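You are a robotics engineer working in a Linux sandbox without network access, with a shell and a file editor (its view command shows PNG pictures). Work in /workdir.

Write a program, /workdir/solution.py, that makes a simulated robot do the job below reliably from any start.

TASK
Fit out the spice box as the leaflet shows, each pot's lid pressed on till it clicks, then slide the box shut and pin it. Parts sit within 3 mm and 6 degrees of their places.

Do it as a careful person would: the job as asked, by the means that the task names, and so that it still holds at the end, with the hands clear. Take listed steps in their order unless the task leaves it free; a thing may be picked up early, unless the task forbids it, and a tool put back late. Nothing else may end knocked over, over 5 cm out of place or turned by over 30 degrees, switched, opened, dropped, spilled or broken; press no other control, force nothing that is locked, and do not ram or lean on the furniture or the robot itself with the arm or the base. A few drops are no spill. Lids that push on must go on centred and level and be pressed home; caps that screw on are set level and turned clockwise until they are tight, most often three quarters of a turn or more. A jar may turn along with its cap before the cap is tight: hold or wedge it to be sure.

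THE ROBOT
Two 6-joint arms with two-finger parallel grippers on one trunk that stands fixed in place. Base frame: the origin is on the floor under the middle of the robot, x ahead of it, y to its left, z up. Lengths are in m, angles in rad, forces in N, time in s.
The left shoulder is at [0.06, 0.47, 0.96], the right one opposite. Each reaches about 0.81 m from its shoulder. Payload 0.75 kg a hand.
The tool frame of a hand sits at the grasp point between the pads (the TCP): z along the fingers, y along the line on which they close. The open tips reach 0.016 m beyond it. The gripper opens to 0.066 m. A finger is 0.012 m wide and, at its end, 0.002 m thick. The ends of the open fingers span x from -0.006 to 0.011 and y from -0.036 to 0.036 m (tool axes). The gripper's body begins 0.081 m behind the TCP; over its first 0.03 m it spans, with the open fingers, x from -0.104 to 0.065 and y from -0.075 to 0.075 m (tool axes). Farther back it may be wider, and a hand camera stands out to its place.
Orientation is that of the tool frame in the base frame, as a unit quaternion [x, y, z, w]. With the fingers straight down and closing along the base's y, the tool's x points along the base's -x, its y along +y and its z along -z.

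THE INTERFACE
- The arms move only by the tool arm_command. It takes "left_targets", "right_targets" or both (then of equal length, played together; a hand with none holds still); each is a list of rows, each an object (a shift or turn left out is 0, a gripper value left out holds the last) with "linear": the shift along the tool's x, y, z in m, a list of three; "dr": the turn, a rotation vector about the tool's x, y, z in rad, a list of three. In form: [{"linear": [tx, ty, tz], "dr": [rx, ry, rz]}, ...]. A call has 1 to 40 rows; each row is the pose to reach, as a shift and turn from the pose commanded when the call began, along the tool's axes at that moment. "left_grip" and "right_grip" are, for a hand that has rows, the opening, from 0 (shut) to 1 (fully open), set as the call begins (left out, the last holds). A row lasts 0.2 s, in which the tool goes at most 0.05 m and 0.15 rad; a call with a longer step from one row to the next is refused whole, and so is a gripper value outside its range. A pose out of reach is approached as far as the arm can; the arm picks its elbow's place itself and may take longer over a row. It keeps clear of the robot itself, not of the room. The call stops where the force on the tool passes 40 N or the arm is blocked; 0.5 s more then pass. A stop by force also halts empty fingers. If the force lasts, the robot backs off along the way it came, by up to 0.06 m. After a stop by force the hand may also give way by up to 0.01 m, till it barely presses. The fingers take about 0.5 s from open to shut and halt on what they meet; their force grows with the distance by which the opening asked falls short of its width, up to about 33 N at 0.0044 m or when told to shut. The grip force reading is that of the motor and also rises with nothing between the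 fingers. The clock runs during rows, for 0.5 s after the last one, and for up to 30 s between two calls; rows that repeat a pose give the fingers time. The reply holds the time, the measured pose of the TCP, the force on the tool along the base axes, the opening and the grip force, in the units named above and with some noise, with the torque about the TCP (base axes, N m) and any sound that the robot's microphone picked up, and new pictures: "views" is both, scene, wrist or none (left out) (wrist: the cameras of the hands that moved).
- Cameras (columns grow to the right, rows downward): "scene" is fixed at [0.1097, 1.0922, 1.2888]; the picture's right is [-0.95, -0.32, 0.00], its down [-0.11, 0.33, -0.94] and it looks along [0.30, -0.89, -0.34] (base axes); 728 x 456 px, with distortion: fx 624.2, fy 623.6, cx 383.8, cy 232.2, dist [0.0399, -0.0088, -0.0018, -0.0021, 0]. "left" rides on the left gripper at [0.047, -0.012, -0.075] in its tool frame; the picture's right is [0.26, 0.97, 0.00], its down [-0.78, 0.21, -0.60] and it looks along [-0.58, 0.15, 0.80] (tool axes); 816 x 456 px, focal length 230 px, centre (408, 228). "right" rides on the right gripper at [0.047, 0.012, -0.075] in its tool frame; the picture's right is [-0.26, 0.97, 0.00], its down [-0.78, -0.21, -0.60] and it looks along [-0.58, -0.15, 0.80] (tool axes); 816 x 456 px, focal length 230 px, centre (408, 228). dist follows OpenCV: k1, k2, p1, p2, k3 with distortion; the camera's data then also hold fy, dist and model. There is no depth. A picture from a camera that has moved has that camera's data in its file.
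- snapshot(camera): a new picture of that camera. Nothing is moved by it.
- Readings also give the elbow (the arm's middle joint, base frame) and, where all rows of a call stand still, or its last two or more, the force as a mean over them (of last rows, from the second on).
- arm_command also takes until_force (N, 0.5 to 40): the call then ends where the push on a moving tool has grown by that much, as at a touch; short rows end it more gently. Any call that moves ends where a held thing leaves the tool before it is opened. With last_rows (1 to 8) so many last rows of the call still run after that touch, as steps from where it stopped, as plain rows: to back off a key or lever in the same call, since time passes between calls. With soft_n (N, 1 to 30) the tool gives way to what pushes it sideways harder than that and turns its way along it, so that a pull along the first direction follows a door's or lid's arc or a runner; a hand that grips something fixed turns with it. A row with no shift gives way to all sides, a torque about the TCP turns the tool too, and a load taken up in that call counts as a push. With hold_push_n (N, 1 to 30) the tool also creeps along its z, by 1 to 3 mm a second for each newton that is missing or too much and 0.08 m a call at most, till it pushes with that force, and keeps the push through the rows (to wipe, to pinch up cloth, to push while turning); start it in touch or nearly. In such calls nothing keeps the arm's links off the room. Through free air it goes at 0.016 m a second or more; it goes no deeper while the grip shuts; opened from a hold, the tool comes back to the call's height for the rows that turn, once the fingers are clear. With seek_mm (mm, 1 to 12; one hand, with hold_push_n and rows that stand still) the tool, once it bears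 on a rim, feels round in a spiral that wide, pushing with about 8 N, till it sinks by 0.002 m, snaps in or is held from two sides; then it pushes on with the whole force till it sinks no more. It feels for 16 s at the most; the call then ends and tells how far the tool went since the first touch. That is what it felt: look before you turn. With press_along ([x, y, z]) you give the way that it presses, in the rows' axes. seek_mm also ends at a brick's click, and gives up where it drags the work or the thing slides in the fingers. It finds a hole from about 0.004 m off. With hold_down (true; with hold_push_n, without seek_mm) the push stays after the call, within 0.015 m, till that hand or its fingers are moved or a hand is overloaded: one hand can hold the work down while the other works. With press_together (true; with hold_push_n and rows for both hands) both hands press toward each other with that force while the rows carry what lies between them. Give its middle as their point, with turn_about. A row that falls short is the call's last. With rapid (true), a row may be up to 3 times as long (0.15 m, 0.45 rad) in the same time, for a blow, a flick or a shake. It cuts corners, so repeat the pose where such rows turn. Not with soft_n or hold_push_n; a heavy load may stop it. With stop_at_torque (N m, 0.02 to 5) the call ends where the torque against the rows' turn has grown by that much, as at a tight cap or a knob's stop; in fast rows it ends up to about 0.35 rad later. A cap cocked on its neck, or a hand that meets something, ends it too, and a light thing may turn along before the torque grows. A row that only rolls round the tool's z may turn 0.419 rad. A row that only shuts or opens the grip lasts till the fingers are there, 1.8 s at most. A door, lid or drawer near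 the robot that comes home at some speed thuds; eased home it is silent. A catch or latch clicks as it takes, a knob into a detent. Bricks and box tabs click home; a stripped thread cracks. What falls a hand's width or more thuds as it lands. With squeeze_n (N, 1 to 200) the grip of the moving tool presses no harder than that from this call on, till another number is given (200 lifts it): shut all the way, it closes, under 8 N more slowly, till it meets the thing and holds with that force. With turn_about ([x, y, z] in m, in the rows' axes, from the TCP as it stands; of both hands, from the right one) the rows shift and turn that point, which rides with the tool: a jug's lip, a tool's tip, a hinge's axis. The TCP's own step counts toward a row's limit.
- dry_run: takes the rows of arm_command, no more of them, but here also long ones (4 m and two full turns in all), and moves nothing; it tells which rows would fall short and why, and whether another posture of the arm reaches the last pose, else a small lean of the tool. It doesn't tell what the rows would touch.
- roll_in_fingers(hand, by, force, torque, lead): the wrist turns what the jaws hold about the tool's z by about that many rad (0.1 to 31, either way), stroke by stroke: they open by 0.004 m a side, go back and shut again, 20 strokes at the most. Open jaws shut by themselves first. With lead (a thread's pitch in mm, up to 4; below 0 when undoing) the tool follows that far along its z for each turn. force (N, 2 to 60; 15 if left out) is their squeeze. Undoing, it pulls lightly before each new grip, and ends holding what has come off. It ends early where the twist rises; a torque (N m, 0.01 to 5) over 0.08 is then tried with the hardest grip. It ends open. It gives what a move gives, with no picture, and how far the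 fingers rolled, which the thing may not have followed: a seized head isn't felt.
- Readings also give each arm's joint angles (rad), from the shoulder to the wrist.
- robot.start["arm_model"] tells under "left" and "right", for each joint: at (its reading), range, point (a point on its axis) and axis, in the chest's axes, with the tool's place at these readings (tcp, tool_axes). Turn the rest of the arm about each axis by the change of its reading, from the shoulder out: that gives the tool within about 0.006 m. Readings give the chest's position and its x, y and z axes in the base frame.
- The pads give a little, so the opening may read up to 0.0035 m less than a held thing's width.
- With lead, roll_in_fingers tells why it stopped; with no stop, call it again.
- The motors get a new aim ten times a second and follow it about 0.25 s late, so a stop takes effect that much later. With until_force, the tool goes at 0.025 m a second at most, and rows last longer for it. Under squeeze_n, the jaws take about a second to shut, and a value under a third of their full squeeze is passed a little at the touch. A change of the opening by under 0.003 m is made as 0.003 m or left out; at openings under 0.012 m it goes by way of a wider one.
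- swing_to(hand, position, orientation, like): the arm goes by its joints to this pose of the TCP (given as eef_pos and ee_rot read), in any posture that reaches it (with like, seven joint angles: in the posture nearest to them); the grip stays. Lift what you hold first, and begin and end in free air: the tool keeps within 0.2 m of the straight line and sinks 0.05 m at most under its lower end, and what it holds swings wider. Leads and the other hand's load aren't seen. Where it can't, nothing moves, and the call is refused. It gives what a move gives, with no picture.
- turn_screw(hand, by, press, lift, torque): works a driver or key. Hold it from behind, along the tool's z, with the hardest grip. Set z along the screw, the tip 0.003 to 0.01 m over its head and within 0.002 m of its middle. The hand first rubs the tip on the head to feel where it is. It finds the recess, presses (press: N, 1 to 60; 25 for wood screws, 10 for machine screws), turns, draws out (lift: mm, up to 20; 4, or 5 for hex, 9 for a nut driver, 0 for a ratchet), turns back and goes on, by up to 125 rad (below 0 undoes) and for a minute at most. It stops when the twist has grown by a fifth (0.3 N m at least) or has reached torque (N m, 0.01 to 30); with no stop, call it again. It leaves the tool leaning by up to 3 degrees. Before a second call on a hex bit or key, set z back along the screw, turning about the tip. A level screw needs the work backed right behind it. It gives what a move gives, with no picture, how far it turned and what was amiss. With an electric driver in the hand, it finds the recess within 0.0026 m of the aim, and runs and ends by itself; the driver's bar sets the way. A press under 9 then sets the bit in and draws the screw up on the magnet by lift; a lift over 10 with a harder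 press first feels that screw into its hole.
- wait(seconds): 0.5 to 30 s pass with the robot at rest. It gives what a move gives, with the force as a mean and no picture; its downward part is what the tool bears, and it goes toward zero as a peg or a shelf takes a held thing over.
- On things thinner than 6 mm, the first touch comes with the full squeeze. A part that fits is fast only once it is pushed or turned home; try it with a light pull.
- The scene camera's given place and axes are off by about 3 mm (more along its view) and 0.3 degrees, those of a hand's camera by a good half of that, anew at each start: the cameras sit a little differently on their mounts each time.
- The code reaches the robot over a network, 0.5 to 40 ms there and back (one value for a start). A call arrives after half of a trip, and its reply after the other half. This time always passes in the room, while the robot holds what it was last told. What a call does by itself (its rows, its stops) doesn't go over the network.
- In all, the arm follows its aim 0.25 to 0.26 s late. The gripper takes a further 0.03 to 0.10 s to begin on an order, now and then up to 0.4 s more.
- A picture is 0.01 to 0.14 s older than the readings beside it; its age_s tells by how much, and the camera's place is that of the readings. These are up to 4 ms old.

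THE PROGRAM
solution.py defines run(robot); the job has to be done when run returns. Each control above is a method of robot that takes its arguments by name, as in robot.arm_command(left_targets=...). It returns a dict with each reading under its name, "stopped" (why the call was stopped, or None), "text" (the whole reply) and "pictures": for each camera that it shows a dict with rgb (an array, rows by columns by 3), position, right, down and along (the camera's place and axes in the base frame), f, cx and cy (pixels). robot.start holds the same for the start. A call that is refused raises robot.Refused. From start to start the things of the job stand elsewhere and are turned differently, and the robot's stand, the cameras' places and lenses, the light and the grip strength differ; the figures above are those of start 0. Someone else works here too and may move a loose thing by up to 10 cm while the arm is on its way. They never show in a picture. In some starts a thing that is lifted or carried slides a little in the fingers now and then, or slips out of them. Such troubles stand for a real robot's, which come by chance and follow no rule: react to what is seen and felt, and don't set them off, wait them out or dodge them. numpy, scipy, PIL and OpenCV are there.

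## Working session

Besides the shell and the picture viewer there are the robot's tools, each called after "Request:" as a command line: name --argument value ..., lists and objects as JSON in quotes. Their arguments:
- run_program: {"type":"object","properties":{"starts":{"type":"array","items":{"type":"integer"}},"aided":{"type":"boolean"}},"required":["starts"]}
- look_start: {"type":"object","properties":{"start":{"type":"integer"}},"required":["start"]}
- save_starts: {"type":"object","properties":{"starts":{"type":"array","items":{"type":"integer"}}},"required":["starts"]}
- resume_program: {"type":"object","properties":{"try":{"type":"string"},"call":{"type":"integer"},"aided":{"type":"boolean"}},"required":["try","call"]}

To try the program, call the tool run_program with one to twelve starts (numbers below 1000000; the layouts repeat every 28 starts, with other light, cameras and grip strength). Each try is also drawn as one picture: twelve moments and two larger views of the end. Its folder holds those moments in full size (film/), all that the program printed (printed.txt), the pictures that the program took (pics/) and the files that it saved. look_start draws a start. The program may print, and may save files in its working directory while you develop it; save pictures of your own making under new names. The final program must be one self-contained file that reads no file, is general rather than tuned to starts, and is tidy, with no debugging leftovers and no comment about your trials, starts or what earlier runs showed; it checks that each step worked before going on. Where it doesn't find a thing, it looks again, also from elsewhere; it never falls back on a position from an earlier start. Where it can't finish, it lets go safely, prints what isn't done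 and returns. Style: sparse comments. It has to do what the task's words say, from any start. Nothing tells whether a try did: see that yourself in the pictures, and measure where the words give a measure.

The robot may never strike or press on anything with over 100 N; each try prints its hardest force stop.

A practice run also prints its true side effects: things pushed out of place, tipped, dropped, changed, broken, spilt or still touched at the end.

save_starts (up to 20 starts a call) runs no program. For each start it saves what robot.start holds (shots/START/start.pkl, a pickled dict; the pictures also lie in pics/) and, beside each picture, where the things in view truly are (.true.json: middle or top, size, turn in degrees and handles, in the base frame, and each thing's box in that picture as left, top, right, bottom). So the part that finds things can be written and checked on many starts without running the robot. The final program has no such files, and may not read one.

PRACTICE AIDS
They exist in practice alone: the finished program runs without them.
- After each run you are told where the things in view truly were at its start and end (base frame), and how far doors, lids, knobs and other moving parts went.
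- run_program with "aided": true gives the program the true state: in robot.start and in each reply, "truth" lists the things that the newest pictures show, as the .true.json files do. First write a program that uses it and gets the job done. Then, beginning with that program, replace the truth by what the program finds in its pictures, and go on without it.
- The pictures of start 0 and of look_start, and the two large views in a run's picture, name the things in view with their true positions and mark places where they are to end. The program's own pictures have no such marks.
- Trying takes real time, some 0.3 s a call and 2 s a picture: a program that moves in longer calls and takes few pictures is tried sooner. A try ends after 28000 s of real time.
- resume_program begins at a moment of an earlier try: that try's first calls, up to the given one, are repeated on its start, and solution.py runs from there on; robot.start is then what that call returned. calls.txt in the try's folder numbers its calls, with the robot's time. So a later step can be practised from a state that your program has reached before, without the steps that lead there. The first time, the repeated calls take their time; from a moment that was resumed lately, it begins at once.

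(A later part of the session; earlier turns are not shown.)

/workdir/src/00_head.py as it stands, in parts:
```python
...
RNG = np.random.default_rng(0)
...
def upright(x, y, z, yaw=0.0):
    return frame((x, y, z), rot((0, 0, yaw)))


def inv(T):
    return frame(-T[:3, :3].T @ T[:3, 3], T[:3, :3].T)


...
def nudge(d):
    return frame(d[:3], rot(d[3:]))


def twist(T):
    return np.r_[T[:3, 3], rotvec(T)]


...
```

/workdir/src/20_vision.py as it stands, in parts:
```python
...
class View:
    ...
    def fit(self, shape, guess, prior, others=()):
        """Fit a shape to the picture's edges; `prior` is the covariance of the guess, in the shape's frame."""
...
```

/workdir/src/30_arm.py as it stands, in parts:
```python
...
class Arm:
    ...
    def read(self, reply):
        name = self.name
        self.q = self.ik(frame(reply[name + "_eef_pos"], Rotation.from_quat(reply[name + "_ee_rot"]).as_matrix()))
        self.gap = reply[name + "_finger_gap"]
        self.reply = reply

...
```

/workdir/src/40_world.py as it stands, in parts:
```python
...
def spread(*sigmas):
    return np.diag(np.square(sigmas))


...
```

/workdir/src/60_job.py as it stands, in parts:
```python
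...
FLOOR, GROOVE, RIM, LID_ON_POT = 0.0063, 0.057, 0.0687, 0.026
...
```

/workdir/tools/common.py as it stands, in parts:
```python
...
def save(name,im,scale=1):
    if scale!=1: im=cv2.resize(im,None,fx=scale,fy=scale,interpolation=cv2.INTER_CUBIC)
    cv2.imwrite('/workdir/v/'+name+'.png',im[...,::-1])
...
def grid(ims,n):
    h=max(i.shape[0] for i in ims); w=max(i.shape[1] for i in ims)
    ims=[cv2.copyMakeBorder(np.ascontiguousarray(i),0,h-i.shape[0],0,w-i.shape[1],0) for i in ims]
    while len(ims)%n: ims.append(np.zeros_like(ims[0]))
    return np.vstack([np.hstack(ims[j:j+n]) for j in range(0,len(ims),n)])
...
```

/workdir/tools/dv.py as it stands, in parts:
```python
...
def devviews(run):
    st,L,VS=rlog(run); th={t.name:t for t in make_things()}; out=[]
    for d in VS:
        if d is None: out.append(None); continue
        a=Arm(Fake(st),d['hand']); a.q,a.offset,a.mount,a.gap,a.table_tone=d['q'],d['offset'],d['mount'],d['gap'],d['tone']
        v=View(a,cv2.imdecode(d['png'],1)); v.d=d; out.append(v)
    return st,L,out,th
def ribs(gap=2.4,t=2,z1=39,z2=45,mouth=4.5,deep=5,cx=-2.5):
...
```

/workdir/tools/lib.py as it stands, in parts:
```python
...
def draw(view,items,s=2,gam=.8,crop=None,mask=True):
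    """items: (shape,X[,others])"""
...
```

```bash
cd /workdir; cat src/55_room.py; cat tools/dev.py tools/build.py tools/brief.sh tools/show.py tools/dv.py; cat whole.py
```

```text
# ---------------------------------------------------------------- making room

LEANS = (0, 0.15, 0.3, 0.45, 0.6, 0.75, 0.9, 1.0)
FLIPS = (0, np.pi)


def pin_grip(flip, lean, roll=0.0, aside=0.0, skew=None):
    """A grip on the lying pin's head, rolled about it or off centre (mm); or on its shaft, which the jaws then turn by `skew`."""
    if skew is None:
        turn = frame((0, aside * MM, 0), rot((0, 0, roll)))
        return Grip((15.5, 0, 8.3), flip, lean, 14, 28, 22, 2 * abs(roll) + abs(aside) / 5, PIN_LYING, -2 if aside else 2, turn[None])
    pivot = inv(PIN_LYING) @ frame((-6 * MM, 0, 0))
    turn = pivot @ upright(0, 0, 0, skew) @ inv(pivot)
    return Grip((-6, 0, 6.5), flip, lean, 5.8, 18 + 24 * abs(skew), 14, 1 + abs(skew), PIN_LYING, 2, turn[None])


# Grips to carry each kind of thing with.
CARRY = {
    "box": [Grip(point, yaw + flip, lean, 9, 30, 22) for flip in FLIPS for lean in LEANS[:5]
            for point, yaw in [((x, y, 50), 0) for x in (-22, 17) for y in (-66.5, 66.5)] + [((-69, y, 50), np.pi / 2) for y in (-20, 20)]],
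    "sliding lid": [Grip((64, 0, 10 + 4 * lean), side * np.pi / 2, lean, 14, 30, 24) for side in (-1, 1) for lean in LEANS[:6]],
    "pot": [Grip((0, 0, 17), 0, lean, 50, 66, 62, turns=TURNS) for lean in LEANS]
           + [Grip((-x, 0, 24), 0, lean, 50, 66, 62, x / 6, turns=TURNS) for x in (3, 6, 9) for lean in (0.75, 0.83, 0.91)],
    "pot lid": [Grip((0, 0, 13 + 3 * np.cos(lean) + 5 * np.sin(lean)), 0, lean, 14, 30, 20, tight=1.5, turns=TURNS) for lean in LEANS],
    "pin": [pin_grip(flip, lean, *way) for lean in LEANS for flip in FLIPS
            for way in [(roll, aside) for roll in (0, -0.1, 0.1, -0.22, 0.22) for aside in (0, -6.5, 6.5)]
            + [(0, 0, skew) for skew in (-0.7, -0.35, 0, 0.35, 0.7)]]}


class Mover(Hands):
    """Rearranges the loose things on the table."""

    def loose(self):
        return [t for t in self.world.things if t.kind in CARRY and t.place is not None]

    def zone(self, thing, height):
        """Points of a thing, and those of the hand that will come for it, up to a height above the table."""
        P = [thing.points()]
        if thing.kind in CARRY and thing.kind != "box":
            for way in self.ways(thing, CARRY[thing.kind], self.arms, self.loose(), 0)[:1]:
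                P.append(apply(thing.pose @ way.turn @ way.grip.tool, hand_points(way.grip.opening)))
        P = np.vstack(P)
        return P[(P[:, 2] < TABLE + height) | (np.arange(len(P)) < len(thing.shape.points))]

    def relocate(self, thing, merit, extra=np.zeros((0, 3)), reserved=None, gain=0.3):
        """Carry a thing to the spot that `merit` finds cheapest, or first something that lies there; False if nothing is gained.

        extra are points in the thing's frame that need room as well; reserved are points on the table to keep away from.
        """
        world, rest = self.world, thing.rests[0]
        xs, ys = np.arange(world.corner[0] + 0.03, 0.68, 0.018), np.arange(world.corner[1] + 0.03, 0.42, 0.018)
        bases = (np.array([upright(x, y, TABLE) for x in xs for y in ys])[:, None] @ TURNS[:24 if thing.turns else 1]).reshape(-1, 4, 4)
        inside = world.on_table(placed(bases, footprint(thing.points(rest), 0.02)))
        bases = np.vstack([[thing.pose @ inv(thing.rest)], bases[inside > 0.012]])
        costs = merit(bases @ rest) + np.r_[0, (5 if thing.turns else 15) * np.maximum(0.06 - inside[inside > 0.012], 0)]
        keep = np.union1d(0, np.argsort(costs + np.linalg.norm(bases[:, :3, 3] - bases[0, :3, 3], axis=1))[:6000])
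        bases, costs = bases[keep], costs[keep]

        own = footprint(np.vstack([thing.points(rest), apply(rest, extra)]))
        P, height = placed(bases, own), thing.points(rest)[:, 2].max() + 0.01
        others = [t for t in world.things if t.place is not None and t is not thing]
        fixed = [apply(world.stand, spots((-0.01, STAND_SIZE[0]), (-STAND_HALF, STAND_HALF), 0))] + [reserved] * (reserved is not None)
        gaps = np.array([distance_from(outline, P) for outline in [self.zone(t, height) for t in others] + fixed])
        crowding = np.where(gaps > 0.008, 25 * np.maximum(0.03 - gaps, 0), np.inf)
        movable = [t for t in others if t.kind in CARRY and t.kind != "box" and reserved is None]
        present = costs[0] + crowding[:, 0].sum()
        if np.isfinite(present) and present < (costs + np.minimum(crowding, 2.0).sum(0)).min() + gain:
            return False

        ways = self.ways(thing, CARRY[thing.kind], self.arms, spare=2.5)
        if not ways:
            return self.unblock(thing)
        goals = bases[:, None] @ TURNS[:1 if thing.turns else 24:2] @ rest
        costs = costs + np.linalg.norm(bases[:, :3, 3] - bases[0, :3, 3], axis=1)
        carry = np.min([way.cost + way.arm.strain(goals @ way.grip.tool).min(1) for way in ways[:24]], 0)
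        while True:
            price = np.array([2.0 if t in movable else np.inf for t in others] + [np.inf] * len(fixed))[:, None]
            total = costs + np.minimum(crowding, price).sum(0)
            total[(total > present - gain) | (np.arange(len(total)) == 0)] = np.inf
            best = (total + carry).argmin()
            offenders = [t for t, cost in zip(others, crowding[:, best]) if cost > 2.0]
            if not offenders or np.isinf(total[best]):
                break
            if self.stow(offenders[0], P[best]):
                return True
            movable.remove(offenders[0])
        total[np.isinf(crowding).any(0)] = np.inf
        some = np.argsort(total + carry)[:300]
        goals = goals[some].reshape(-1, 4, 4)
        way, k = self.plan(thing, ways, goals, np.repeat(total[some], len(goals) // len(some)))
        self.note("relocate", thing.name, "present %.2f" % present, way and (way.arm.name, round(way.cost, 2), round(way.grip.cost, 2), twist(goals[k] @ inv(rest))[[0, 1, 5]] * 1000, "total %.2f" % total[some][k * len(some) // len(goals)]))
        if way and self.take(thing, way):
            self.lift(way.arm)
            self.put_down(way.arm, goals[k])
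        return way is not None

    def ease(self, poses, grips, arms):
        """How hard it is to take a thing at these poses; beyond reach it grows with the distance."""
        cost = np.min([arm.strain(poses[:, None] @ grip.turns[::3] @ grip.tool).min(1) + grip.cost for arm in arms for grip in grips], 0)
        far = np.min([np.linalg.norm(poses[:, :2, 3] - arm.shoulder[:2], axis=1) for arm in arms], 0)
        return np.where(np.isfinite(cost), 2 * cost, 20 * far)

    def stow(self, thing, reserved):
        """Move a thing out of the way."""
        grips = [grip for grip in CARRY[thing.kind] if grip.cost < 0.5]
        arms = [self.right] if thing.turns else self.arms
        return self.relocate(thing, lambda poses: self.ease(poses, grips, arms) / 2, reserved=reserved)

    def unblock(self, thing):
        """Move a neighbour that keeps the hand from a thing."""
        others = [t for t in self.loose() if t is not thing and t not in self.waiting]
        for way in self.ways(thing, CARRY[thing.kind], self.arms, others, 0)[:1]:
            Q = apply(thing.pose @ way.turn @ way.grip.tool, hand_points(way.grip.opening))
            for other in sorted(others, key=lambda t: t.shape.distance(apply(inv(t.pose), Q)))[:2]:
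                self.waiting.append(thing)
                try:
                    if self.stow(other, np.vstack([thing.points(), Q[Q[:, 2] < other.points()[:, 2].max() + 0.01]])):
                        return True
                finally:
                    self.waiting.pop()
        return False
import pickle, traceback, time
np.set_printoptions(suppress=True,linewidth=170,precision=1)
class Tap:
    def __init__(s,robot): s.r=robot; s.start=robot.start; s.Refused=robot.Refused; s.log=[]; s.tag=''; s.n=0
    def __getattr__(s,k):
        def f(**kw):
            rep=getattr(s.r,k)(**kw); s.n+=1; s.log.append((s.tag,{a:b for a,b in rep.items() if a!='pictures'},{'call':k}))
            odd=[l for l in rep['text'].split('\n') if not l.startswith(('clock','left','right','chest')) and l.strip()]
            if odd or rep['stopped']: NOTE('   >>',rep['stopped'],odd)
            return rep
        return f
    def dump(s): pickle.dump((s.start,s.log,VIEWS),open('log.pkl','wb'))
VIEWS=[]; TAP=[]
def NOTE(*w):
    with open('notes.txt','a') as f: print('[%d v%d]'%(TAP[0].n,len(VIEWS)-1),*w,file=f)
Hands.note=World.note=lambda s,*w:NOTE(*w)
_look=Hands.look
def look(s,arm,*a,**k):
    VIEWS.append(None); v=_look(s,arm,*a,**k); b=inv(v.camera)
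    VIEWS[-1]=dict(png=cv2.imencode('.png',v.rgb)[1],hand=arm.name,q=v.q,offset=arm.offset,mount=arm.mount,gap=arm.gap,tone=arm.table_tone,X={t.name:b@t.pose for t in s.world.things if t.known},held=arm.held and arm.held.name,seen=[t.name for t in v.seen],n=TAP[0].n,truth=arm.reply.get('truth'))
    return v
Hands.look=look
def tapped(fn):
    def run(robot):
        r=Tap(robot); TAP[:]=[r]; t0=time.time()
        try: fn(r)
        except Exception: NOTE(traceback.format_exc()); print(traceback.format_exc()[-400:])
        finally: NOTE('real %.0f s'%(time.time()-t0)); r.dump()
    return run

RESUME=None
def CHECK(H,name):
    ref=lambda o:('@',o.name) if isinstance(o,(Thing,Arm)) else ('G',dict(o.__dict__)) if isinstance(o,Grip) else None if isinstance(o,tuple) else o
    pack=lambda o,skip:{k:ref(v) for k,v in o.__dict__.items() if k not in skip}
    S=dict(start={k:v for k,v in H.robot.start.items() if k in('arm_model','chest position') or k.startswith(('left','right'))},n=TAP[0].n,
      things={t.name:pack(t,('shape','rests','least','turns','sides')) for t in H.world.things},arms={a.name:pack(a,('robot',))|{'reply':{k:v for k,v in a.reply.items() if k not in('pictures','arm_model')}} for a in H.arms},
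      world=pack(H.world,('arms','things')),job=pack(H,('robot','left','right','arms','world','things')))
    pickle.dump(S,open('ck_%s.pkl'%name,'wb')); NOTE('CHECK',name)
def BEGIN(robot,cls):
    if RESUME is None: return cls(robot)
    import base64
    S=pickle.loads(base64.b64decode(RESUME)); robot.start=S['start']; robot.n=S['n']; H=cls(robot); N={**H.things,'left':H.left,'right':H.right}
    def val(v):
        if isinstance(v,tuple) and len(v)==2 and isinstance(v[0],str):
            if v[0]=='@': return N[v[1]]
            if v[0]=='G': g=Grip.__new__(Grip); g.__dict__.update(v[1]); return g
        return v
    for o,d in [(N[k],d) for k,d in {**S['things'],**S['arms']}.items()]+[(H.world,S['world']),(H,S['job'])]:
        for k,v in d.items(): setattr(o,k,val(v))
    if H.at: H.things['rack'].shape=rack_shape(False)
    return H
import sys,glob,base64,pickle
s=''.join(open(f).read().rstrip('\n')+'\n\n\n' for f in sorted(glob.glob('/workdir/src/*.py'))).rstrip('\n')+'\n'
for f in sys.argv[1:]:
    if f.endswith('.pkl'):
        f=glob.glob(f)[0]; b=open(f,'rb').read(); s+='\nRESUME=%r\n'%base64.b64encode(b); print('resume',f.split('/')[-2],'call',pickle.loads(b)['n'])
    else: s+='\n\n'+open(f).read()
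open('/workdir/solution.py','w').write(s); compile(s,'solution.py','exec'); print(len(s.split('\n')),'lines')
# brief.sh RUN FROM TO
awk "/===== $2/,/===== $3/" /workdir/runs/$1/notes.txt | grep -v CHECK | sed -E 's/ +/ /g; s/\[ /[/g; s/ (True|False) \[[^]]*\]$/ \1/' | cut -c1-150
exec(open('/workdir/tools/lib.py').read())
def devviews(run):
    st,L,VS=rlog(run); th={t.name:t for t in make_things()}; out=[]
    for d in VS:
        if d is None: out.append(None); continue
        a=Arm(Fake(st),d['hand']); a.q,a.offset,a.mount,a.gap,a.table_tone=d['q'],d['offset'],d['mount'],d['gap'],d['tone']
        v=View(a,cv2.imdecode(d['png'],1)); v.d=d; out.append(v)
    return st,L,out,th
if __name__=='__main__':
    st,L,V,th=devviews(sys.argv[1]); ims=[]; plain='-p' in sys.argv; full='-f' in sys.argv
    for k in [int(a) for a in sys.argv[2:] if a[0]!='-' or a[1].isdigit()]:
        v=V[k]; it=[] if plain else [(th[n].shape,X) for n,X in v.d['X'].items()]
        im=draw(v,it,1,.7,mask=False) if full else draw(v,it,2,.7,crop=((408,150),820,600),mask=False)
        cv2.putText(im,'v%d'%k,(5,20),0,.7,(255,255,255),2); ims.append(im)
    save('a',grid(ims,2))
exec(open('/workdir/tools/lib.py').read())
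def devviews(run):
    st,L,VS=rlog(run); th={t.name:t for t in make_things()}; out=[]
    for d in VS:
        if d is None: out.append(None); continue
        a=Arm(Fake(st),d['hand']); a.q,a.offset,a.mount,a.gap,a.table_tone=d['q'],d['offset'],d['mount'],d['gap'],d['tone']
        v=View(a,cv2.imdecode(d['png'],1)); v.d=d; out.append(v)
    return st,L,out,th
def ribs(gap=2.4,t=2,z1=39,z2=45,mouth=4.5,deep=5,cx=-2.5):
    L=[]
    for k in range(4):
        R=rot((0,0,k*np.pi/2))
        for s in (-1,1):
            x=62-deep
            P=[(x,s*gap,6.3),(x,s*gap,z1),(x,s*mouth,z2),(x,s*(mouth+t),z2-.8),(x,s*(gap+t),z1),(x,s*(gap+t),6.3)]
            l=outline(*P)+[((x,s*mouth,z2),(62,s*mouth,z2)),((x,s*(mouth+t),z2-.8),(62,s*(mouth+t),z2-.8))]
            L+=[np.array(e)@R.T+(cx,0,0) for e in l]
    return Shape(L,step=1.2)
@tapped
def run(robot):
    job=BEGIN(robot,Job); steps=job.steps(); first=getattr(job,'at',0)
    for k,(name,*step) in list(enumerate(steps))[first:]:
        job.at=k; NOTE('=====',name); CHECK(job,'%02d'%k)
        trouble=job.persist(*step)
        if trouble:
            print('GAVE UP',name,trouble); break
    job.persist(job.withdraw)
    print('troubles:',[l.split('TROUBLE')[1].strip() for l in open('notes.txt') if 'TROUBLE' in l])
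```

```bash
cd /workdir; bash tools/brief.sh 020_start126 "set in the red" "xx" | head -60
```

```text
[156 v60] ===== set in the red pot
[157 v60] fetch red pot None
[157 v60] relocate red pot present 15.45 ('left', np.float64(0.22), 0.15, array([404. , 20. , -1570.8]), 'total 2.41')
[160 v61] track yellow pot q 0.79 seen 0.52 like 0.47 False
[160 v61] take red pot True
[164 v62] track yellow pot q 0.80 seen 0.50 like 0.46 False
[164 v62] take red pot True
[167 v62] err [-0. -0.1 0.2 -7.1 6.6 1.5]
[168 v62] gap 48.9 [0.3 0.6 -0. -8.9 6.5 -2.8]
[170 v63] feel red pot q 0.80 0.80 seen 0.79 gap 48.9 [0.3 -0. -0.6 2.1 -1.4 -0.3]
[172 v64] feel red pot q 0.73 0.73 seen 0.79 gap 48.9 [0.3 0. -0.7 1. -1.7 -0.1]
[172 v64] track blue pot q 0.88 seen 0.46 like 0.00 False
[176 v64] fetch red pot (np.float64(0.77), 0.15)
[179 v65] track red pot q 0.75 seen 0.87 like 0.22 False
[179 v65] take red pot True
[181 v66] track red pot q 0.70 seen 0.80 like 0.22 False
[181 v66] take red pot True
[183 v66] err [-0.4 0.4 0.9 2.3 1. 0.3]
[184 v66] gap 3.5 [-0.5 0.4 1. 2.3 3.5 3.3]
[186 v67] feel red pot q 0.71 0.71 seen 0.52 gap 3.5 [-0.2 0.3 -1.7 11.7 -37. -0.7]
[188 v68] feel red pot q 0.81 0.81 seen 0.52 gap 3.5 [0.2 0.6 -1.9 3.4 -9.5 0.7]
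[191 v69] feel red pot q 0.70 0.70 seen 0.52 gap 3.5 [0.4 0.6 -2.4 -5.6 -17.8 1.8]
[191 v69] rel [-0.1 0.4 44.1 6.3 -9.5 -0.4] True
[193 v70] feel red pot q 0.69 0.69 seen 0.45 gap 3.5 [0.3 0.6 -2.4 3.5 -14.3 0.1]
[193 v70] rel [-0.6 0.8 10. -8.9 0.5 0.7] True
[197 v71] locate red pot q 0.69 seen 0.78 like 0.04 [0.2 0.5 0.5 -6.5 -7.1 -0. ]
[197 v71] confirm red pot False
[199 v72] locate red pot q 0.66 seen 0.59 like 0.00 [-0.5 0.1 0.2 -2. -4.5 -0. ]
[199 v72] confirm red pot False
[201 v73] locate red pot q 0.65 seen 0.89 like 0.06 [-0.4 0.7 0.2 -4.4 -3.3 0. ]
[201 v73] confirm red pot False
[203 v74] locate red pot q 0.70 seen 0.87 like 0.05 [-0.9 0.4 0.3 -3.2 -3.3 0. ]
[203 v74] confirm red pot False
[203 v74] TROUBLE the red pot is not in its place
[203 v74] fetch red pot (np.float64(1.27), 0.0)
[205 v75] locate red pot q 0.67 seen 0.79 like 0.06 [-0. 0.2 0.7 -2. 8.6 -0. ]
[205 v75] take red pot False
[208 v76] locate red pot q 0.69 seen 0.72 like 0.00 [-0. 0.4 0.2 -5.2 -1. 0. ]
[210 v77] locate red pot q 0.64 seen 0.89 like 0.07 [-0.7 0.7 0.3 -3.7 -2.3 0. ]
[212 v78] locate red pot q 0.70 seen 0.55 like 0.00 [-0.3 0.2 0.1 -1.9 -3.9 0. ]
[214 v79] locate red pot q 0.72 seen 0.83 like 0.03 [-0.2 0.5 0.2 -3.4 2.3 -0. ]
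[214 v79] fetch red pot None
[216 v80] locate red pot q 0.68 seen 0.86 like 0.04 [-0.7 0.7 0.3 -5.5 -3. -0. ]
[218 v81] locate red pot q 0.76 seen 0.87 like 0.02 [0.2 0.4 0.3 -4.9 2.9 -0. ]
[218 v81] TROUBLE the red pot could not be taken
[218 v81] fetch red pot None
[220 v82] locate red pot q 0.69 seen 0.87 like 0.03 [-1. -0.3 0.3 -0.1 -5.2 0. ]
[222 v83] locate red pot q 0.75 seen 0.65 like 0.00 [0.6 -0.3 0.1 -1. 2.5 0. ]
[222 v83] TROUBLE the red pot could not be taken
[222 v83] fetch red pot None
[224 v84] locate red pot q 0.67 seen 0.88 like 0.04 [-1.5 -0. 0.3 -4.5 -2.8 -0. ]
[226 v85] locate red pot q 0.71 seen 0.86 like 0.01 [-1.9 0.1 0.2 -1.3 -3.9 0. ]
[228 v86] locate red pot q 0.69 seen 0.88 like 0.07 [-1.4 0. 0.2 -3.4 -3.7 -0. ]
[230 v87] locate red pot q 0.72 seen 0.82 like 0.03 [-1.3 -0.2 0.3 -5. -0. -0. ]
[252 v97] TROUBLE the red pot is nowhere to be seen
[269 v105] track green pot lid q 0.81 seen 1.00 like 0.98 [-0.8 -4.8 2.2 25.1 -5.5 -0.1]
[283 v111] TROUBLE the red pot is nowhere to be seen
[313 v125] TROUBLE the red pot is nowhere to be seen
[343 v139] TROUBLE the red pot is nowhere to be seen
[374 v153] TROUBLE the red pot is nowhere to be seen
```

```bash
cd /workdir; export OMP_NUM_THREADS=1 OPENBLAS_NUM_THREADS=1; python3 tools/show.py 020_start126 66 71 -p; grep -h "locate .* pot q" runs/0[12]*/notes.txt | awk '{print $4,$7,$9,$11}' | sort | awk '{printf "%s; ", $0}' | fold -w 200 | head -20
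```

```text
blue 0.48 0.80 0.05; blue 0.54 0.81 0.02; blue 0.54 0.85 0.01; blue 0.54 0.89 0.09; blue 0.58 0.71 0.00; blue 0.59 0.72 0.04; blue 0.59 0.86 0.00; blue 0.65 0.80 0.14; blue 0.65 0.81 0.05; blue 0.67 0
.86 0.05; blue 0.71 0.77 0.05; blue 0.71 0.79 0.04; blue 0.72 0.80 0.04; blue 0.73 0.78 0.06; blue 0.75 0.89 0.05; blue 0.76 0.84 0.01; blue 0.77 0.85 0.00; blue 0.78 0.87 0.19; blue 0.79 0.79 0.07; b
lue 0.79 0.82 0.05; blue 0.80 0.87 0.02; blue 0.88 0.78 0.04; green 0.56 0.79 0.02; green 0.59 0.75 0.08; green 0.61 0.78 0.01; green 0.66 0.81 0.02; green 0.66 0.85 0.01; green 0.71 0.78 0.02; green 
0.73 0.77 0.02; green 0.73 0.80 0.05; green 0.74 0.74 0.01; green 0.75 0.71 0.03; green 0.75 0.80 0.02; green 0.75 0.80 0.02; green 0.75 0.86 0.01; green 0.80 0.75 0.02; green 0.87 0.77 0.02; red 0.40
 0.77 0.07; red 0.56 0.81 0.15; red 0.60 0.81 0.09; red 0.62 0.75 0.03; red 0.62 0.80 0.09; red 0.64 0.89 0.07; red 0.65 0.89 0.06; red 0.66 0.59 0.00; red 0.67 0.79 0.03; red 0.67 0.79 0.06; red 0.67
 0.88 0.04; red 0.68 0.76 0.15; red 0.68 0.86 0.04; red 0.69 0.72 0.00; red 0.69 0.78 0.04; red 0.69 0.79 0.05; red 0.69 0.87 0.03; red 0.69 0.88 0.07; red 0.70 0.55 0.00; red 0.70 0.75 0.07; red 0.70
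 0.87 0.05; red 0.71 0.73 0.02; red 0.71 0.86 0.01; red 0.72 0.82 0.03; red 0.72 0.83 0.03; red 0.74 0.78 0.26; red 0.75 0.65 0.00; red 0.75 0.78 0.07; red 0.76 0.79 0.05; red 0.76 0.79 0.11; red 0.76
 0.87 0.02; red 0.77 0.74 0.08; red 0.80 0.80 0.05; red 0.83 0.49 0.00; red 0.89 0.36 0.00; yellow 0.46 0.74 0.06; yellow 0.56 0.81 0.02; yellow 0.59 0.79 0.07; yellow 0.63 0.49 0.00; yellow 0.63 0.77
 0.10; yellow 0.65 0.78 0.07; yellow 0.66 0.75 0.03; yellow 0.66 0.79 0.04; yellow 0.67 0.79 0.07; yellow 0.69 0.78 0.01; yellow 0.69 0.80 0.02; yellow 0.72 0.80 0.02; yellow 0.73 0.77 0.02; yellow 0.
73 0.78 0.03; yellow 0.76 0.78 0.02; yellow 0.79 0.78 0.01; yellow 0.83 0.69 0.00; 
```

View /workdir/v/a.png

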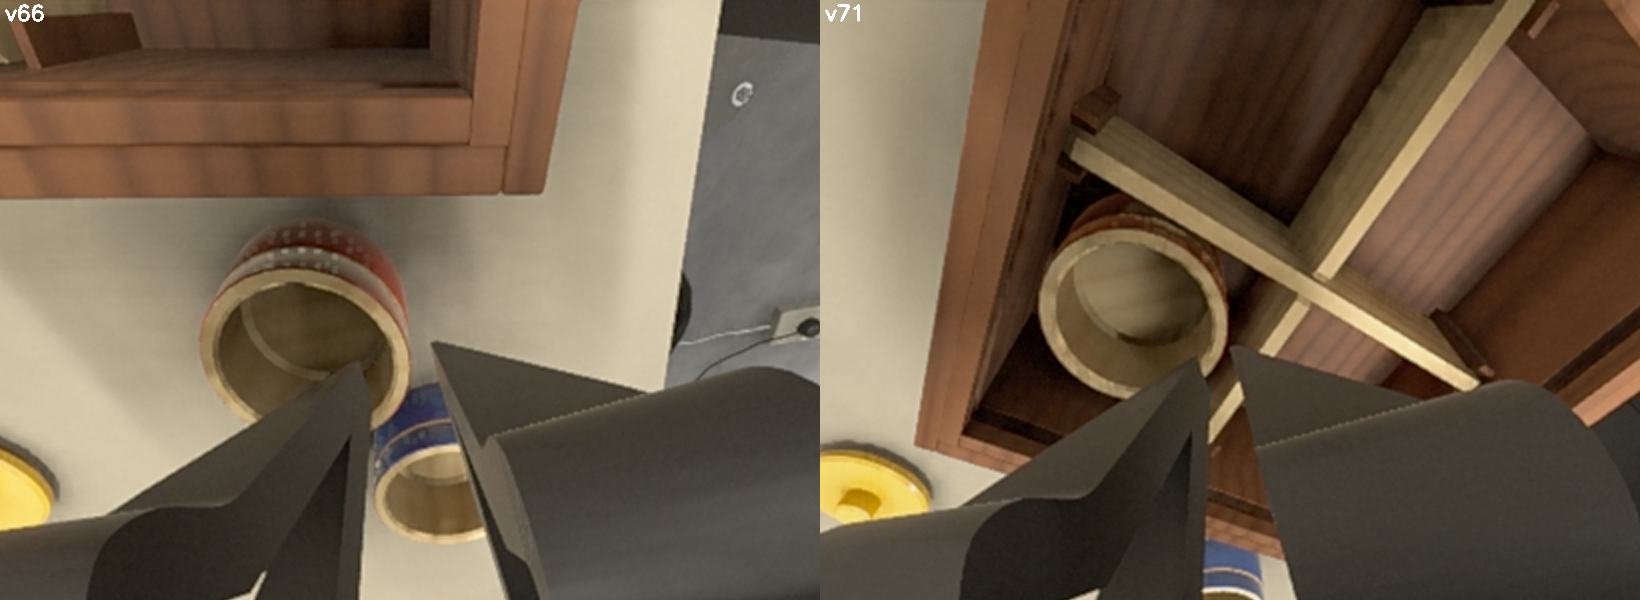

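```bash
cd /workdir; bash tools/brief.sh 020_start129 "fit the upper" "xx" | head -75
```

```text
[129 v45] ===== fit the upper divider
[130 v45] fetch upper divider (np.float64(0.84), 0.48)
[132 v46] track pin q 0.69 seen 1.00 like 0.85 False
[132 v46] take upper divider True
[134 v47] take upper divider True
[136 v47] err [-0.2 0.6 0.7 5.2 1.9 -1.2]
[137 v47] gap 2.7 [0.2 0.4 0.8 6.8 -2.2 -1.1]
[139 v48] feel upper divider q 0.82 0.82 seen 0.32 gap 2.7 [-0.6 0. -0.7 -1.6 -4.7 0.2]
[139 v48] track pin q 0.69 seen 1.00 like 0.81 False
[142 v49] feel upper divider q 0.82 0.82 seen 0.32 gap 2.7 [-0.7 0.2 -0.7 -4.4 -4.3 -2.8]
[144 v50] feel upper divider q 0.85 0.86 seen 0.32 gap 2.7 [-0.7 0.1 -0.7 -5.2 -4. -2.5]
[144 v50] rel [0.2 -0.2 9. -3.3 -2.7 -0.2] True
[146 v51] feel upper divider q 0.85 0.85 seen 0.32 gap 2.7 [-0.7 0.2 -0.7 -6.1 -4.1 -2.2]
[146 v51] rel [-1.2 0.5 0.8 -0.4 2.7 -0.4] True
[146 v51] level [-1.2 0.5 0.9] [-0. 0. 0.9 -0.4 -2.7 -0.4]
[149 v52] feel upper divider q 0.80 0.82 seen 0.32 gap 2.7 [-0.6 -0.1 0.1 -9.2 -5.4 -0.9]
[155 v53] feel upper divider q 0.79 0.81 seen 0.32 gap 2.7 [-0.6 -0.1 0.1 -9.5 -4.5 -0.6]
[155 v53] rel [0.9 1. 64.4 1.9 -1.7 -3.3] True
[161 v54] feel upper divider q 0.79 0.80 seen 0.32 gap 2.7 [-0.6 -0.1 0.1 -9.1 -4. -0.6]
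[161 v54] rel [1.2 -0.5 67.3 0.3 -5.5 -4.8] True
[163 v55] feel upper divider q 0.79 0.81 seen 0.32 gap 2.7 [-0.6 -0.1 0.1 -9.2 -3.6 -0.9]
[163 v55] rel [0.1 0.3 67.6 -1.3 0.3 -0. ] True
[167 v56] feel upper divider q 0.76 0.77 seen 0.28 gap 2.7 [-0. 0. 0.1 -6.5 -3.8 5.3]
[167 v56] rel [-2. 0.3 51.5 -3.6 0.3 -3.3] True
[171 v57] feel upper divider q 0.72 0.73 seen 0.32 gap 2.7 [-0.1 0. 0.1 -6.4 -3.8 6.7]
[171 v57] rel [-1.7 -0.2 54.8 0.3 5.4 -1.5] True
[177 v58] feel upper divider q 0.72 0.73 seen 0.32 gap 2.7 [-0.1 0. 0.1 -5.7 -4. 7. ]
[177 v58] rel [-1.1 0. 55.4 -2.5 1.3 3.3] True
[180 v59] feel upper divider q 0.71 0.72 seen 0.28 gap 2.7 [0.3 0.1 0.1 -3.4 -4.2 15.5]
[180 v59] rel [-2.5 -0. 47.4 -3.3 2.7 -7.3] True
[182 v60] feel upper divider q 0.70 0.70 seen 0.31 gap 2.7 [0.3 0.1 0.1 -3.1 -4.3 16.1]
[182 v60] rel [-2.3 -0.2 47.1 -1.8 2.6 -2.5] True
[187 v61] feel upper divider q 0.69 0.70 seen 0.33 gap 2.7 [0.4 0.1 0.1 -2.3 -3.6 15.2]
[187 v61] track box q 0.80 seen 0.55 like 0.98 [0.1 -3.1 0.5 7.5 -0.7 0.8]
[187 v61] rel [-3.2 -0.1 47.1 -0.9 4.5 -0.8] True
[189 v62] feel upper divider q 0.65 0.65 seen 0.31 gap 2.7 [1. 0.1 0.1 -3.6 -3.7 23.1]
[189 v62] rel [-2.6 -0.2 43.1 0.2 -1.5 -9.1] True
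[189 v62] TROUBLE the upper divider does not go down
[193 v63] feel upper divider q 0.66 0.66 seen 0.33 gap 2.7 [0.4 0.2 0.2 0.7 -3.9 20.9]
[196 v64] feel upper divider q 0.70 0.70 seen 0.33 gap 2.7 [0.5 0.1 0.2 -1.5 -4.3 22.3]
[196 v64] rel [-1.1 0.2 7.8 -1.5 4.6 -3.6] True
[198 v65] feel upper divider q 0.74 0.74 seen 0.32 gap 2.7 [-0.1 -0. 0.1 -4.9 -4. 6.1]
[198 v65] rel [2.8 0.5 2.7 1. -11. 11.6] True
[198 v65] level [2.5 0.2 2.4] [0. 0. 2.4 0.9 11. 11.5]
[201 v66] feel upper divider q 0.72 0.74 seen 0.33 gap 2.7 [-0.3 -0.5 2.5 -11. 8.3 4.6]
[207 v67] feel upper divider q 0.71 0.73 seen 0.33 gap 2.7 [-0.2 -0.4 2.5 -11.2 9.4 4.6]
[207 v67] rel [0. -1.2 66.3 -4.6 0.5 -6.3] True
[213 v68] feel upper divider q 0.70 0.72 seen 0.33 gap 2.7 [-0.4 -0.5 2.5 -11.8 8.6 5.4]
[213 v68] rel [-0.6 0.6 66.9 1.7 1.1 3.2] True
[215 v69] feel upper divider q 0.65 0.68 seen 0.32 gap 2.7 [-1.3 -0.4 2.5 -12.1 8.2 3.3]
[215 v69] rel [0.5 0. 55.8 -0.8 -0.2 5.6] True
[220 v70] feel upper divider q 0.68 0.70 seen 0.26 gap 2.7 [0.1 -0.3 2.5 -8.8 8.1 10.9]
[220 v70] rel [-2.5 -0.4 44.2 -6.1 -0.3 -4.2] True
[222 v71] feel upper divider q 0.64 0.65 seen 0.33 gap 2.7 [0.2 -0.3 2.5 -7. 8.6 12.7]
[222 v71] rel [-2. -0.4 41.7 -6. -3.9 -7. ] True
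[222 v71] TROUBLE the upper divider does not go down
[226 v72] feel upper divider q 0.69 0.69 seen 0.33 gap 2.7 [0.2 -0.3 2.5 -7.5 8.1 16.6]
[228 v73] feel upper divider q 0.67 0.67 seen 0.33 gap 2.7 [0.2 -0.3 2.5 -6.3 8.2 15.6]
[228 v73] rel [-0.5 0.7 7.8 0.3 1.6 3.4] True
[230 v74] feel upper divider q 0.71 0.72 seen 0.33 gap 2.7 [-0.1 -0.4 2.5 -9.3 8.1 7.9]
[230 v74] rel [-0.1 2. 0.1 4.2 -0.2 11.5] True
[230 v74] level [-0.1 1.5 0.1] [0. 0. 0.1 4.3 0.3 11.4]
[233 v75] feel upper divider q 0.67 0.64 seen 0.33 gap 2.7 [-0.1 -0.5 2.5 -10.4 8.6 7.3]
[239 v76] feel upper divider q 0.67 0.65 seen 0.33 gap 2.7 [-0.1 -0.5 2.5 -10.6 8.6 6.9]
[239 v76] rel [1. -0.9 65.5 -4.5 -1.5 3.2] True
[243 v77] feel upper divider q 0.72 0.74 seen 0.33 gap 2.7 [-0.1 -0.5 2.5 -11.1 8. 8. ]
[243 v77] rel [-0. 0.5 67.8 -1.7 3.7 0.9] True
[249 v78] feel upper divider q 0.65 0.70 seen 0.33 gap 2.7 [-0.1 -0.5 2.5 -12. 7.9 8. ]
[249 v78] rel [-0.6 -0.3 52.8 -0.5 1.9 -0.7] True
[251 v79] feel upper divider q 0.66 0.68 seen 0.33 gap 2.7 [0.1 -0.4 2.5 -10.5 7.8 10.3]
[251 v79] rel [0.2 -0.3 47. 1. -0.8 -2.3] True
[256 v80] feel upper divider q 0.62 0.63 seen 0.32 gap 2.7 [-1.2 -0.2 2.5 -4.5 7.6 23. ]
[256 v80] rel [0.4 -0.2 34.4 -3.4 8.8 -14.2] True
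[262 v81] feel upper divider q 0.55 0.54 seen 0.20 gap 2.7 [-2.4 -0.1 2.5 -2.4 7.4 28. ]
[262 v81] rel [1.1 -0.5 22. -3.5 -2.7 -6.6] True
```

```bash
cd /workdir; export OMP_NUM_THREADS=1 OPENBLAS_NUM_THREADS=1; python3 tools/show.py 020_start129 55 58 60 62
```

```text
(no output)
```

View /workdir/v/a.png

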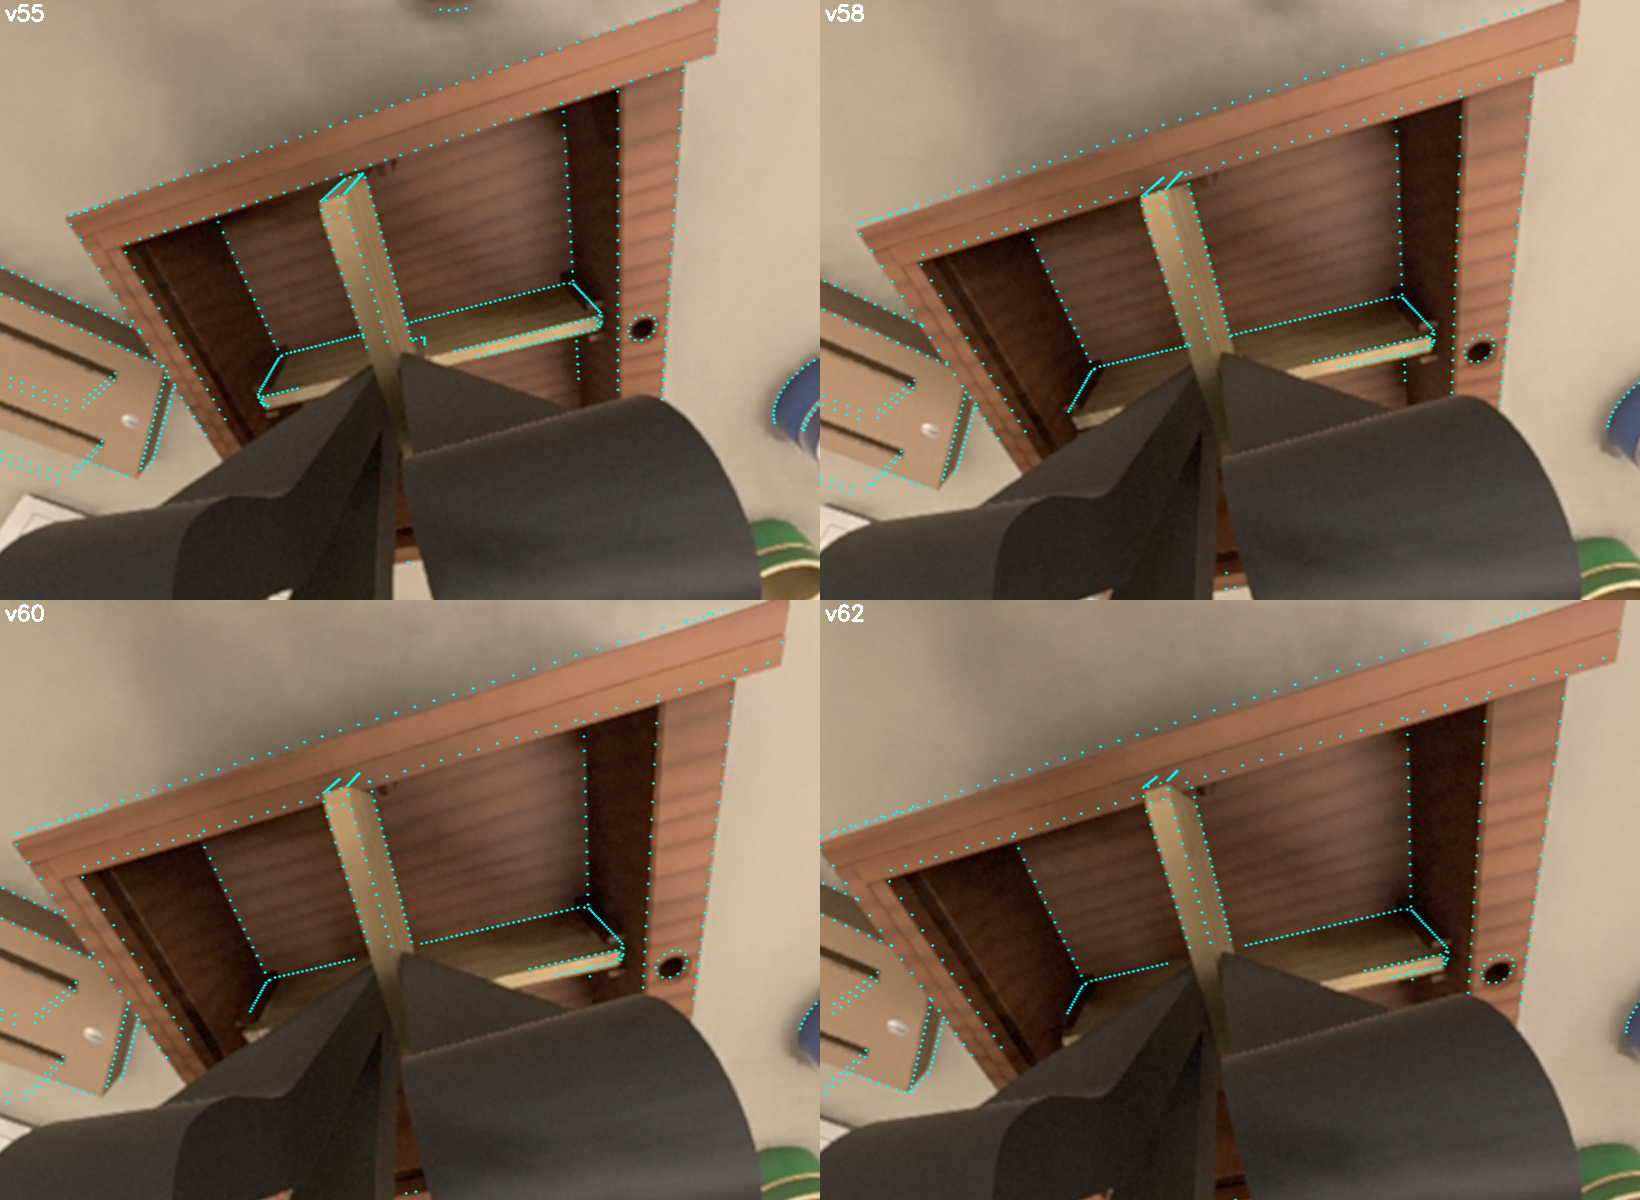

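```bash
cd /workdir; export OMP_NUM_THREADS=1 OPENBLAS_NUM_THREADS=1; cat > /tmp/a.py <<'E'
exec(open('/workdir/tools/dv.py').read())
np.set_printoptions(suppress=True,linewidth=170,precision=1)
st,L,V,th=devviews('020_start129')
for k in range(49,64):
    v=V[k]; X=v.d['X']['box']; D=v.d['X']['upper divider']
    oth=[(th[n].shape,Y) for n,Y in v.d['X'].items() if n!='box']
    best=None
    for i in range(6):
        g=X@nudge(np.r_[RNG.normal(0,.002,3),RNG.normal(0,.01,3)]*(i>0))
        m=v.fit(th['box'].shape,g,spread(.002,.002,.002,.015,.015,.015),oth)
        if best is None or m.quality>best.quality: best=m
    m0=v.fit(th['box'].shape,X,spread(.0001,.0001,.0001,.001,.001,.001),oth)
    rel=twist(inv(upright(-.0025,0,FLOOR,np.pi/2))@inv(best.X)@D)*1000
    if abs(rel[5])>1500: rel=twist(inv(upright(-.0025,0,FLOOR,-np.pi/2))@inv(best.X)@D)*1000
    print(k,'q0 %.2f q %.2f'%(m0.quality,best.quality),twist(inv(X)@best.X)*1000,'rel',rel,'off',v.d['offset']*1000)
E
python3 /tmp/a.py
```

```text
49 q0 0.79 q 0.80 [ 0.1  0.2  0.1  0.5 -4.2 -2.4] rel [  1.  -66.7  96.9   1.9   0.4   1.1] off [ 22.3   0.8  -0.2 -36.9 -34.1  28.9]
50 q0 0.78 q 0.80 [ 0.   0.1  0.2  1.7 -5.6 -0.9] rel [  0.3 -66.3  71.6  -8.9  -4.4   0.7] off [ 22.5   0.5   0.6 -35.9 -34.   29.5]
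51 q0 0.76 q 0.77 [ 0.   0.1  0.2  1.9 -4.8 -0.6] rel [ -1.3 -65.7  63.4  -5.2   0.8   0.2] off [ 23.4   0.1   1.  -36.4 -34.2  29.5]
52 q0 0.79 q 0.80 [ 0.   0.2  0.1  2.7 -0.8  1. ] rel [ 0.   1.3 79.   9.1  2.9 -3.5] off [ 22.    0.4  -0.5 -35.9 -33.2  29.8]
53 q0 0.77 q 0.79 [-0.   0.3  0.2  6.3  0.6  0.1] rel [ 0.8  1.  64.2  2.5 -7.9 -3.4] off [ 21.9   0.2  -0.8 -35.1 -31.5  28.9]
54 q0 0.78 q 0.79 [-0.   0.2  0.4  3.5 -1.4  0.2] rel [ 1.2 -0.3 66.9 -1.1 -9.  -5.1] off [ 21.    1.   -2.5 -34.1 -29.3  29.3]
55 q0 0.76 q 0.78 [ 0.1  0.7  0.3 12.5  2.5  0.8] rel [ -0.1   0.   67.4   1.2 -12.3  -0.8] off [ 20.7   1.2  -2.9 -33.5 -28.9  28.6]
56 q0 0.77 q 0.79 [-0.   0.   0.3  9.1  0.6  0.2] rel [-2.5  0.3 51.2 -3.  -8.8 -3.5] off [ 20.5   0.9  -2.2 -33.6 -29.   28.5]
57 q0 0.43 q 0.79 [-0.  -0.4  0.3 11.4  1.7  0.5] rel [-2.8 -0.2 54.5  2.  -6.  -2. ] off [ 20.6   0.5  -1.3 -33.2 -29.3  28.1]
58 q0 0.50 q 0.78 [ 0.1 -0.1  0.3 12.7  0.1  0.5] rel [ -2.   -0.   55.1  -2.4 -11.3   2.8] off [ 20.    0.1  -0.7 -33.9 -29.9  28. ]
59 q0 0.74 q 0.79 [-0.1 -0.4  0.5  7.1 -2.1  0.5] rel [-3.4  0.1 46.9 -5.3 -4.4 -7.8] off [ 20.5   0.1  -0.7 -33.2 -30.1  28.1]
60 q0 0.39 q 0.80 [ 0.1 -0.4  0.5  7.7 -3.1  1.6] rel [-3.2 -0.  46.6 -4.8 -5.2 -4.1] off [ 20.3   0.1  -0.3 -33.1 -30.   28.2]
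61 q0 0.77 q 0.79 [ 0.   0.2  0.4  7.7 -0.7  0. ] rel [-3.5 -0.1 46.6 -1.5 -3.2 -0.8] off [ 20.4   0.1  -0.2 -33.8 -30.2  27.6]
62 q0 0.40 q 0.79 [-0.  -0.6  0.3  6.6 -2.2  0.8] rel [-3.5 -0.1 42.8 -1.9 -8.1 -9.9] off [ 20.1  -0.2  -0.1 -33.8 -29.6  28.2]
63 q0 0.79 q 0.82 [ 0.2 -0.2  0.4  0.4 -5.1 -2. ] rel [ -1.2 -66.6  97.7 -13.8   0.9   9.7] off [ 21.    0.1  -0.5 -35.1 -31.1  27.9]
```

```bash
cd /workdir; export OMP_NUM_THREADS=1 OPENBLAS_NUM_THREADS=1; cat > /tmp/a.py <<'E'
exec(open('/workdir/tools/dv.py').read())
np.set_printoptions(suppress=True,linewidth=170,precision=1)
st,L,V,th=devviews('020_start129')
ims=[]
for k in (52,55,56,58,60,62):
    v=V[k]; X=v.d['X']['box']; D=v.d['X']['upper divider']
    print(k,'cam in divider',inv(D)[:3,3]*1000,'cam in box',inv(X)[:3,3]*1000, 'div x in box', (inv(X)@D)[:3,0])
    im=draw(v,[(th['upper divider'].shape,D),(ribs(),X)] if k in (55,62) else [],5,.7,crop=((385,115),540,520),mask=False)
    cv2.putText(im,'v%d'%k,(5,20),0,.7,(255,255,255),2); ims.append(im)
save('a',grid(ims,3))
E
python3 /tmp/a.py
```

```text
52 cam in divider [-68.   15.2 117.8] cam in box [ 13.   67.3 203.8] div x in box [-0. -1. -0.]
55 cam in divider [-68.2  15.2 117.8] cam in box [ 13.2  68.1 191.7] div x in box [-0. -1. -0.]
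56 cam in divider [-67.7  14.6 117.8] cam in box [ 13.1  69.6 175.6] div x in box [-0. -1. -0.]
58 cam in divider [-67.8  14.5 117.9] cam in box [ 12.1  68.8 179.6] div x in box [ 0. -1. -0.]
60 cam in divider [-67.5  13.8 117.9] cam in box [ 11.5  69.5 171.5] div x in box [-0. -1. -0.]
62 cam in divider [-66.9  13.6 117.9] cam in box [ 11.4  69.6 167.3] div x in box [-0. -1.  0.]
```

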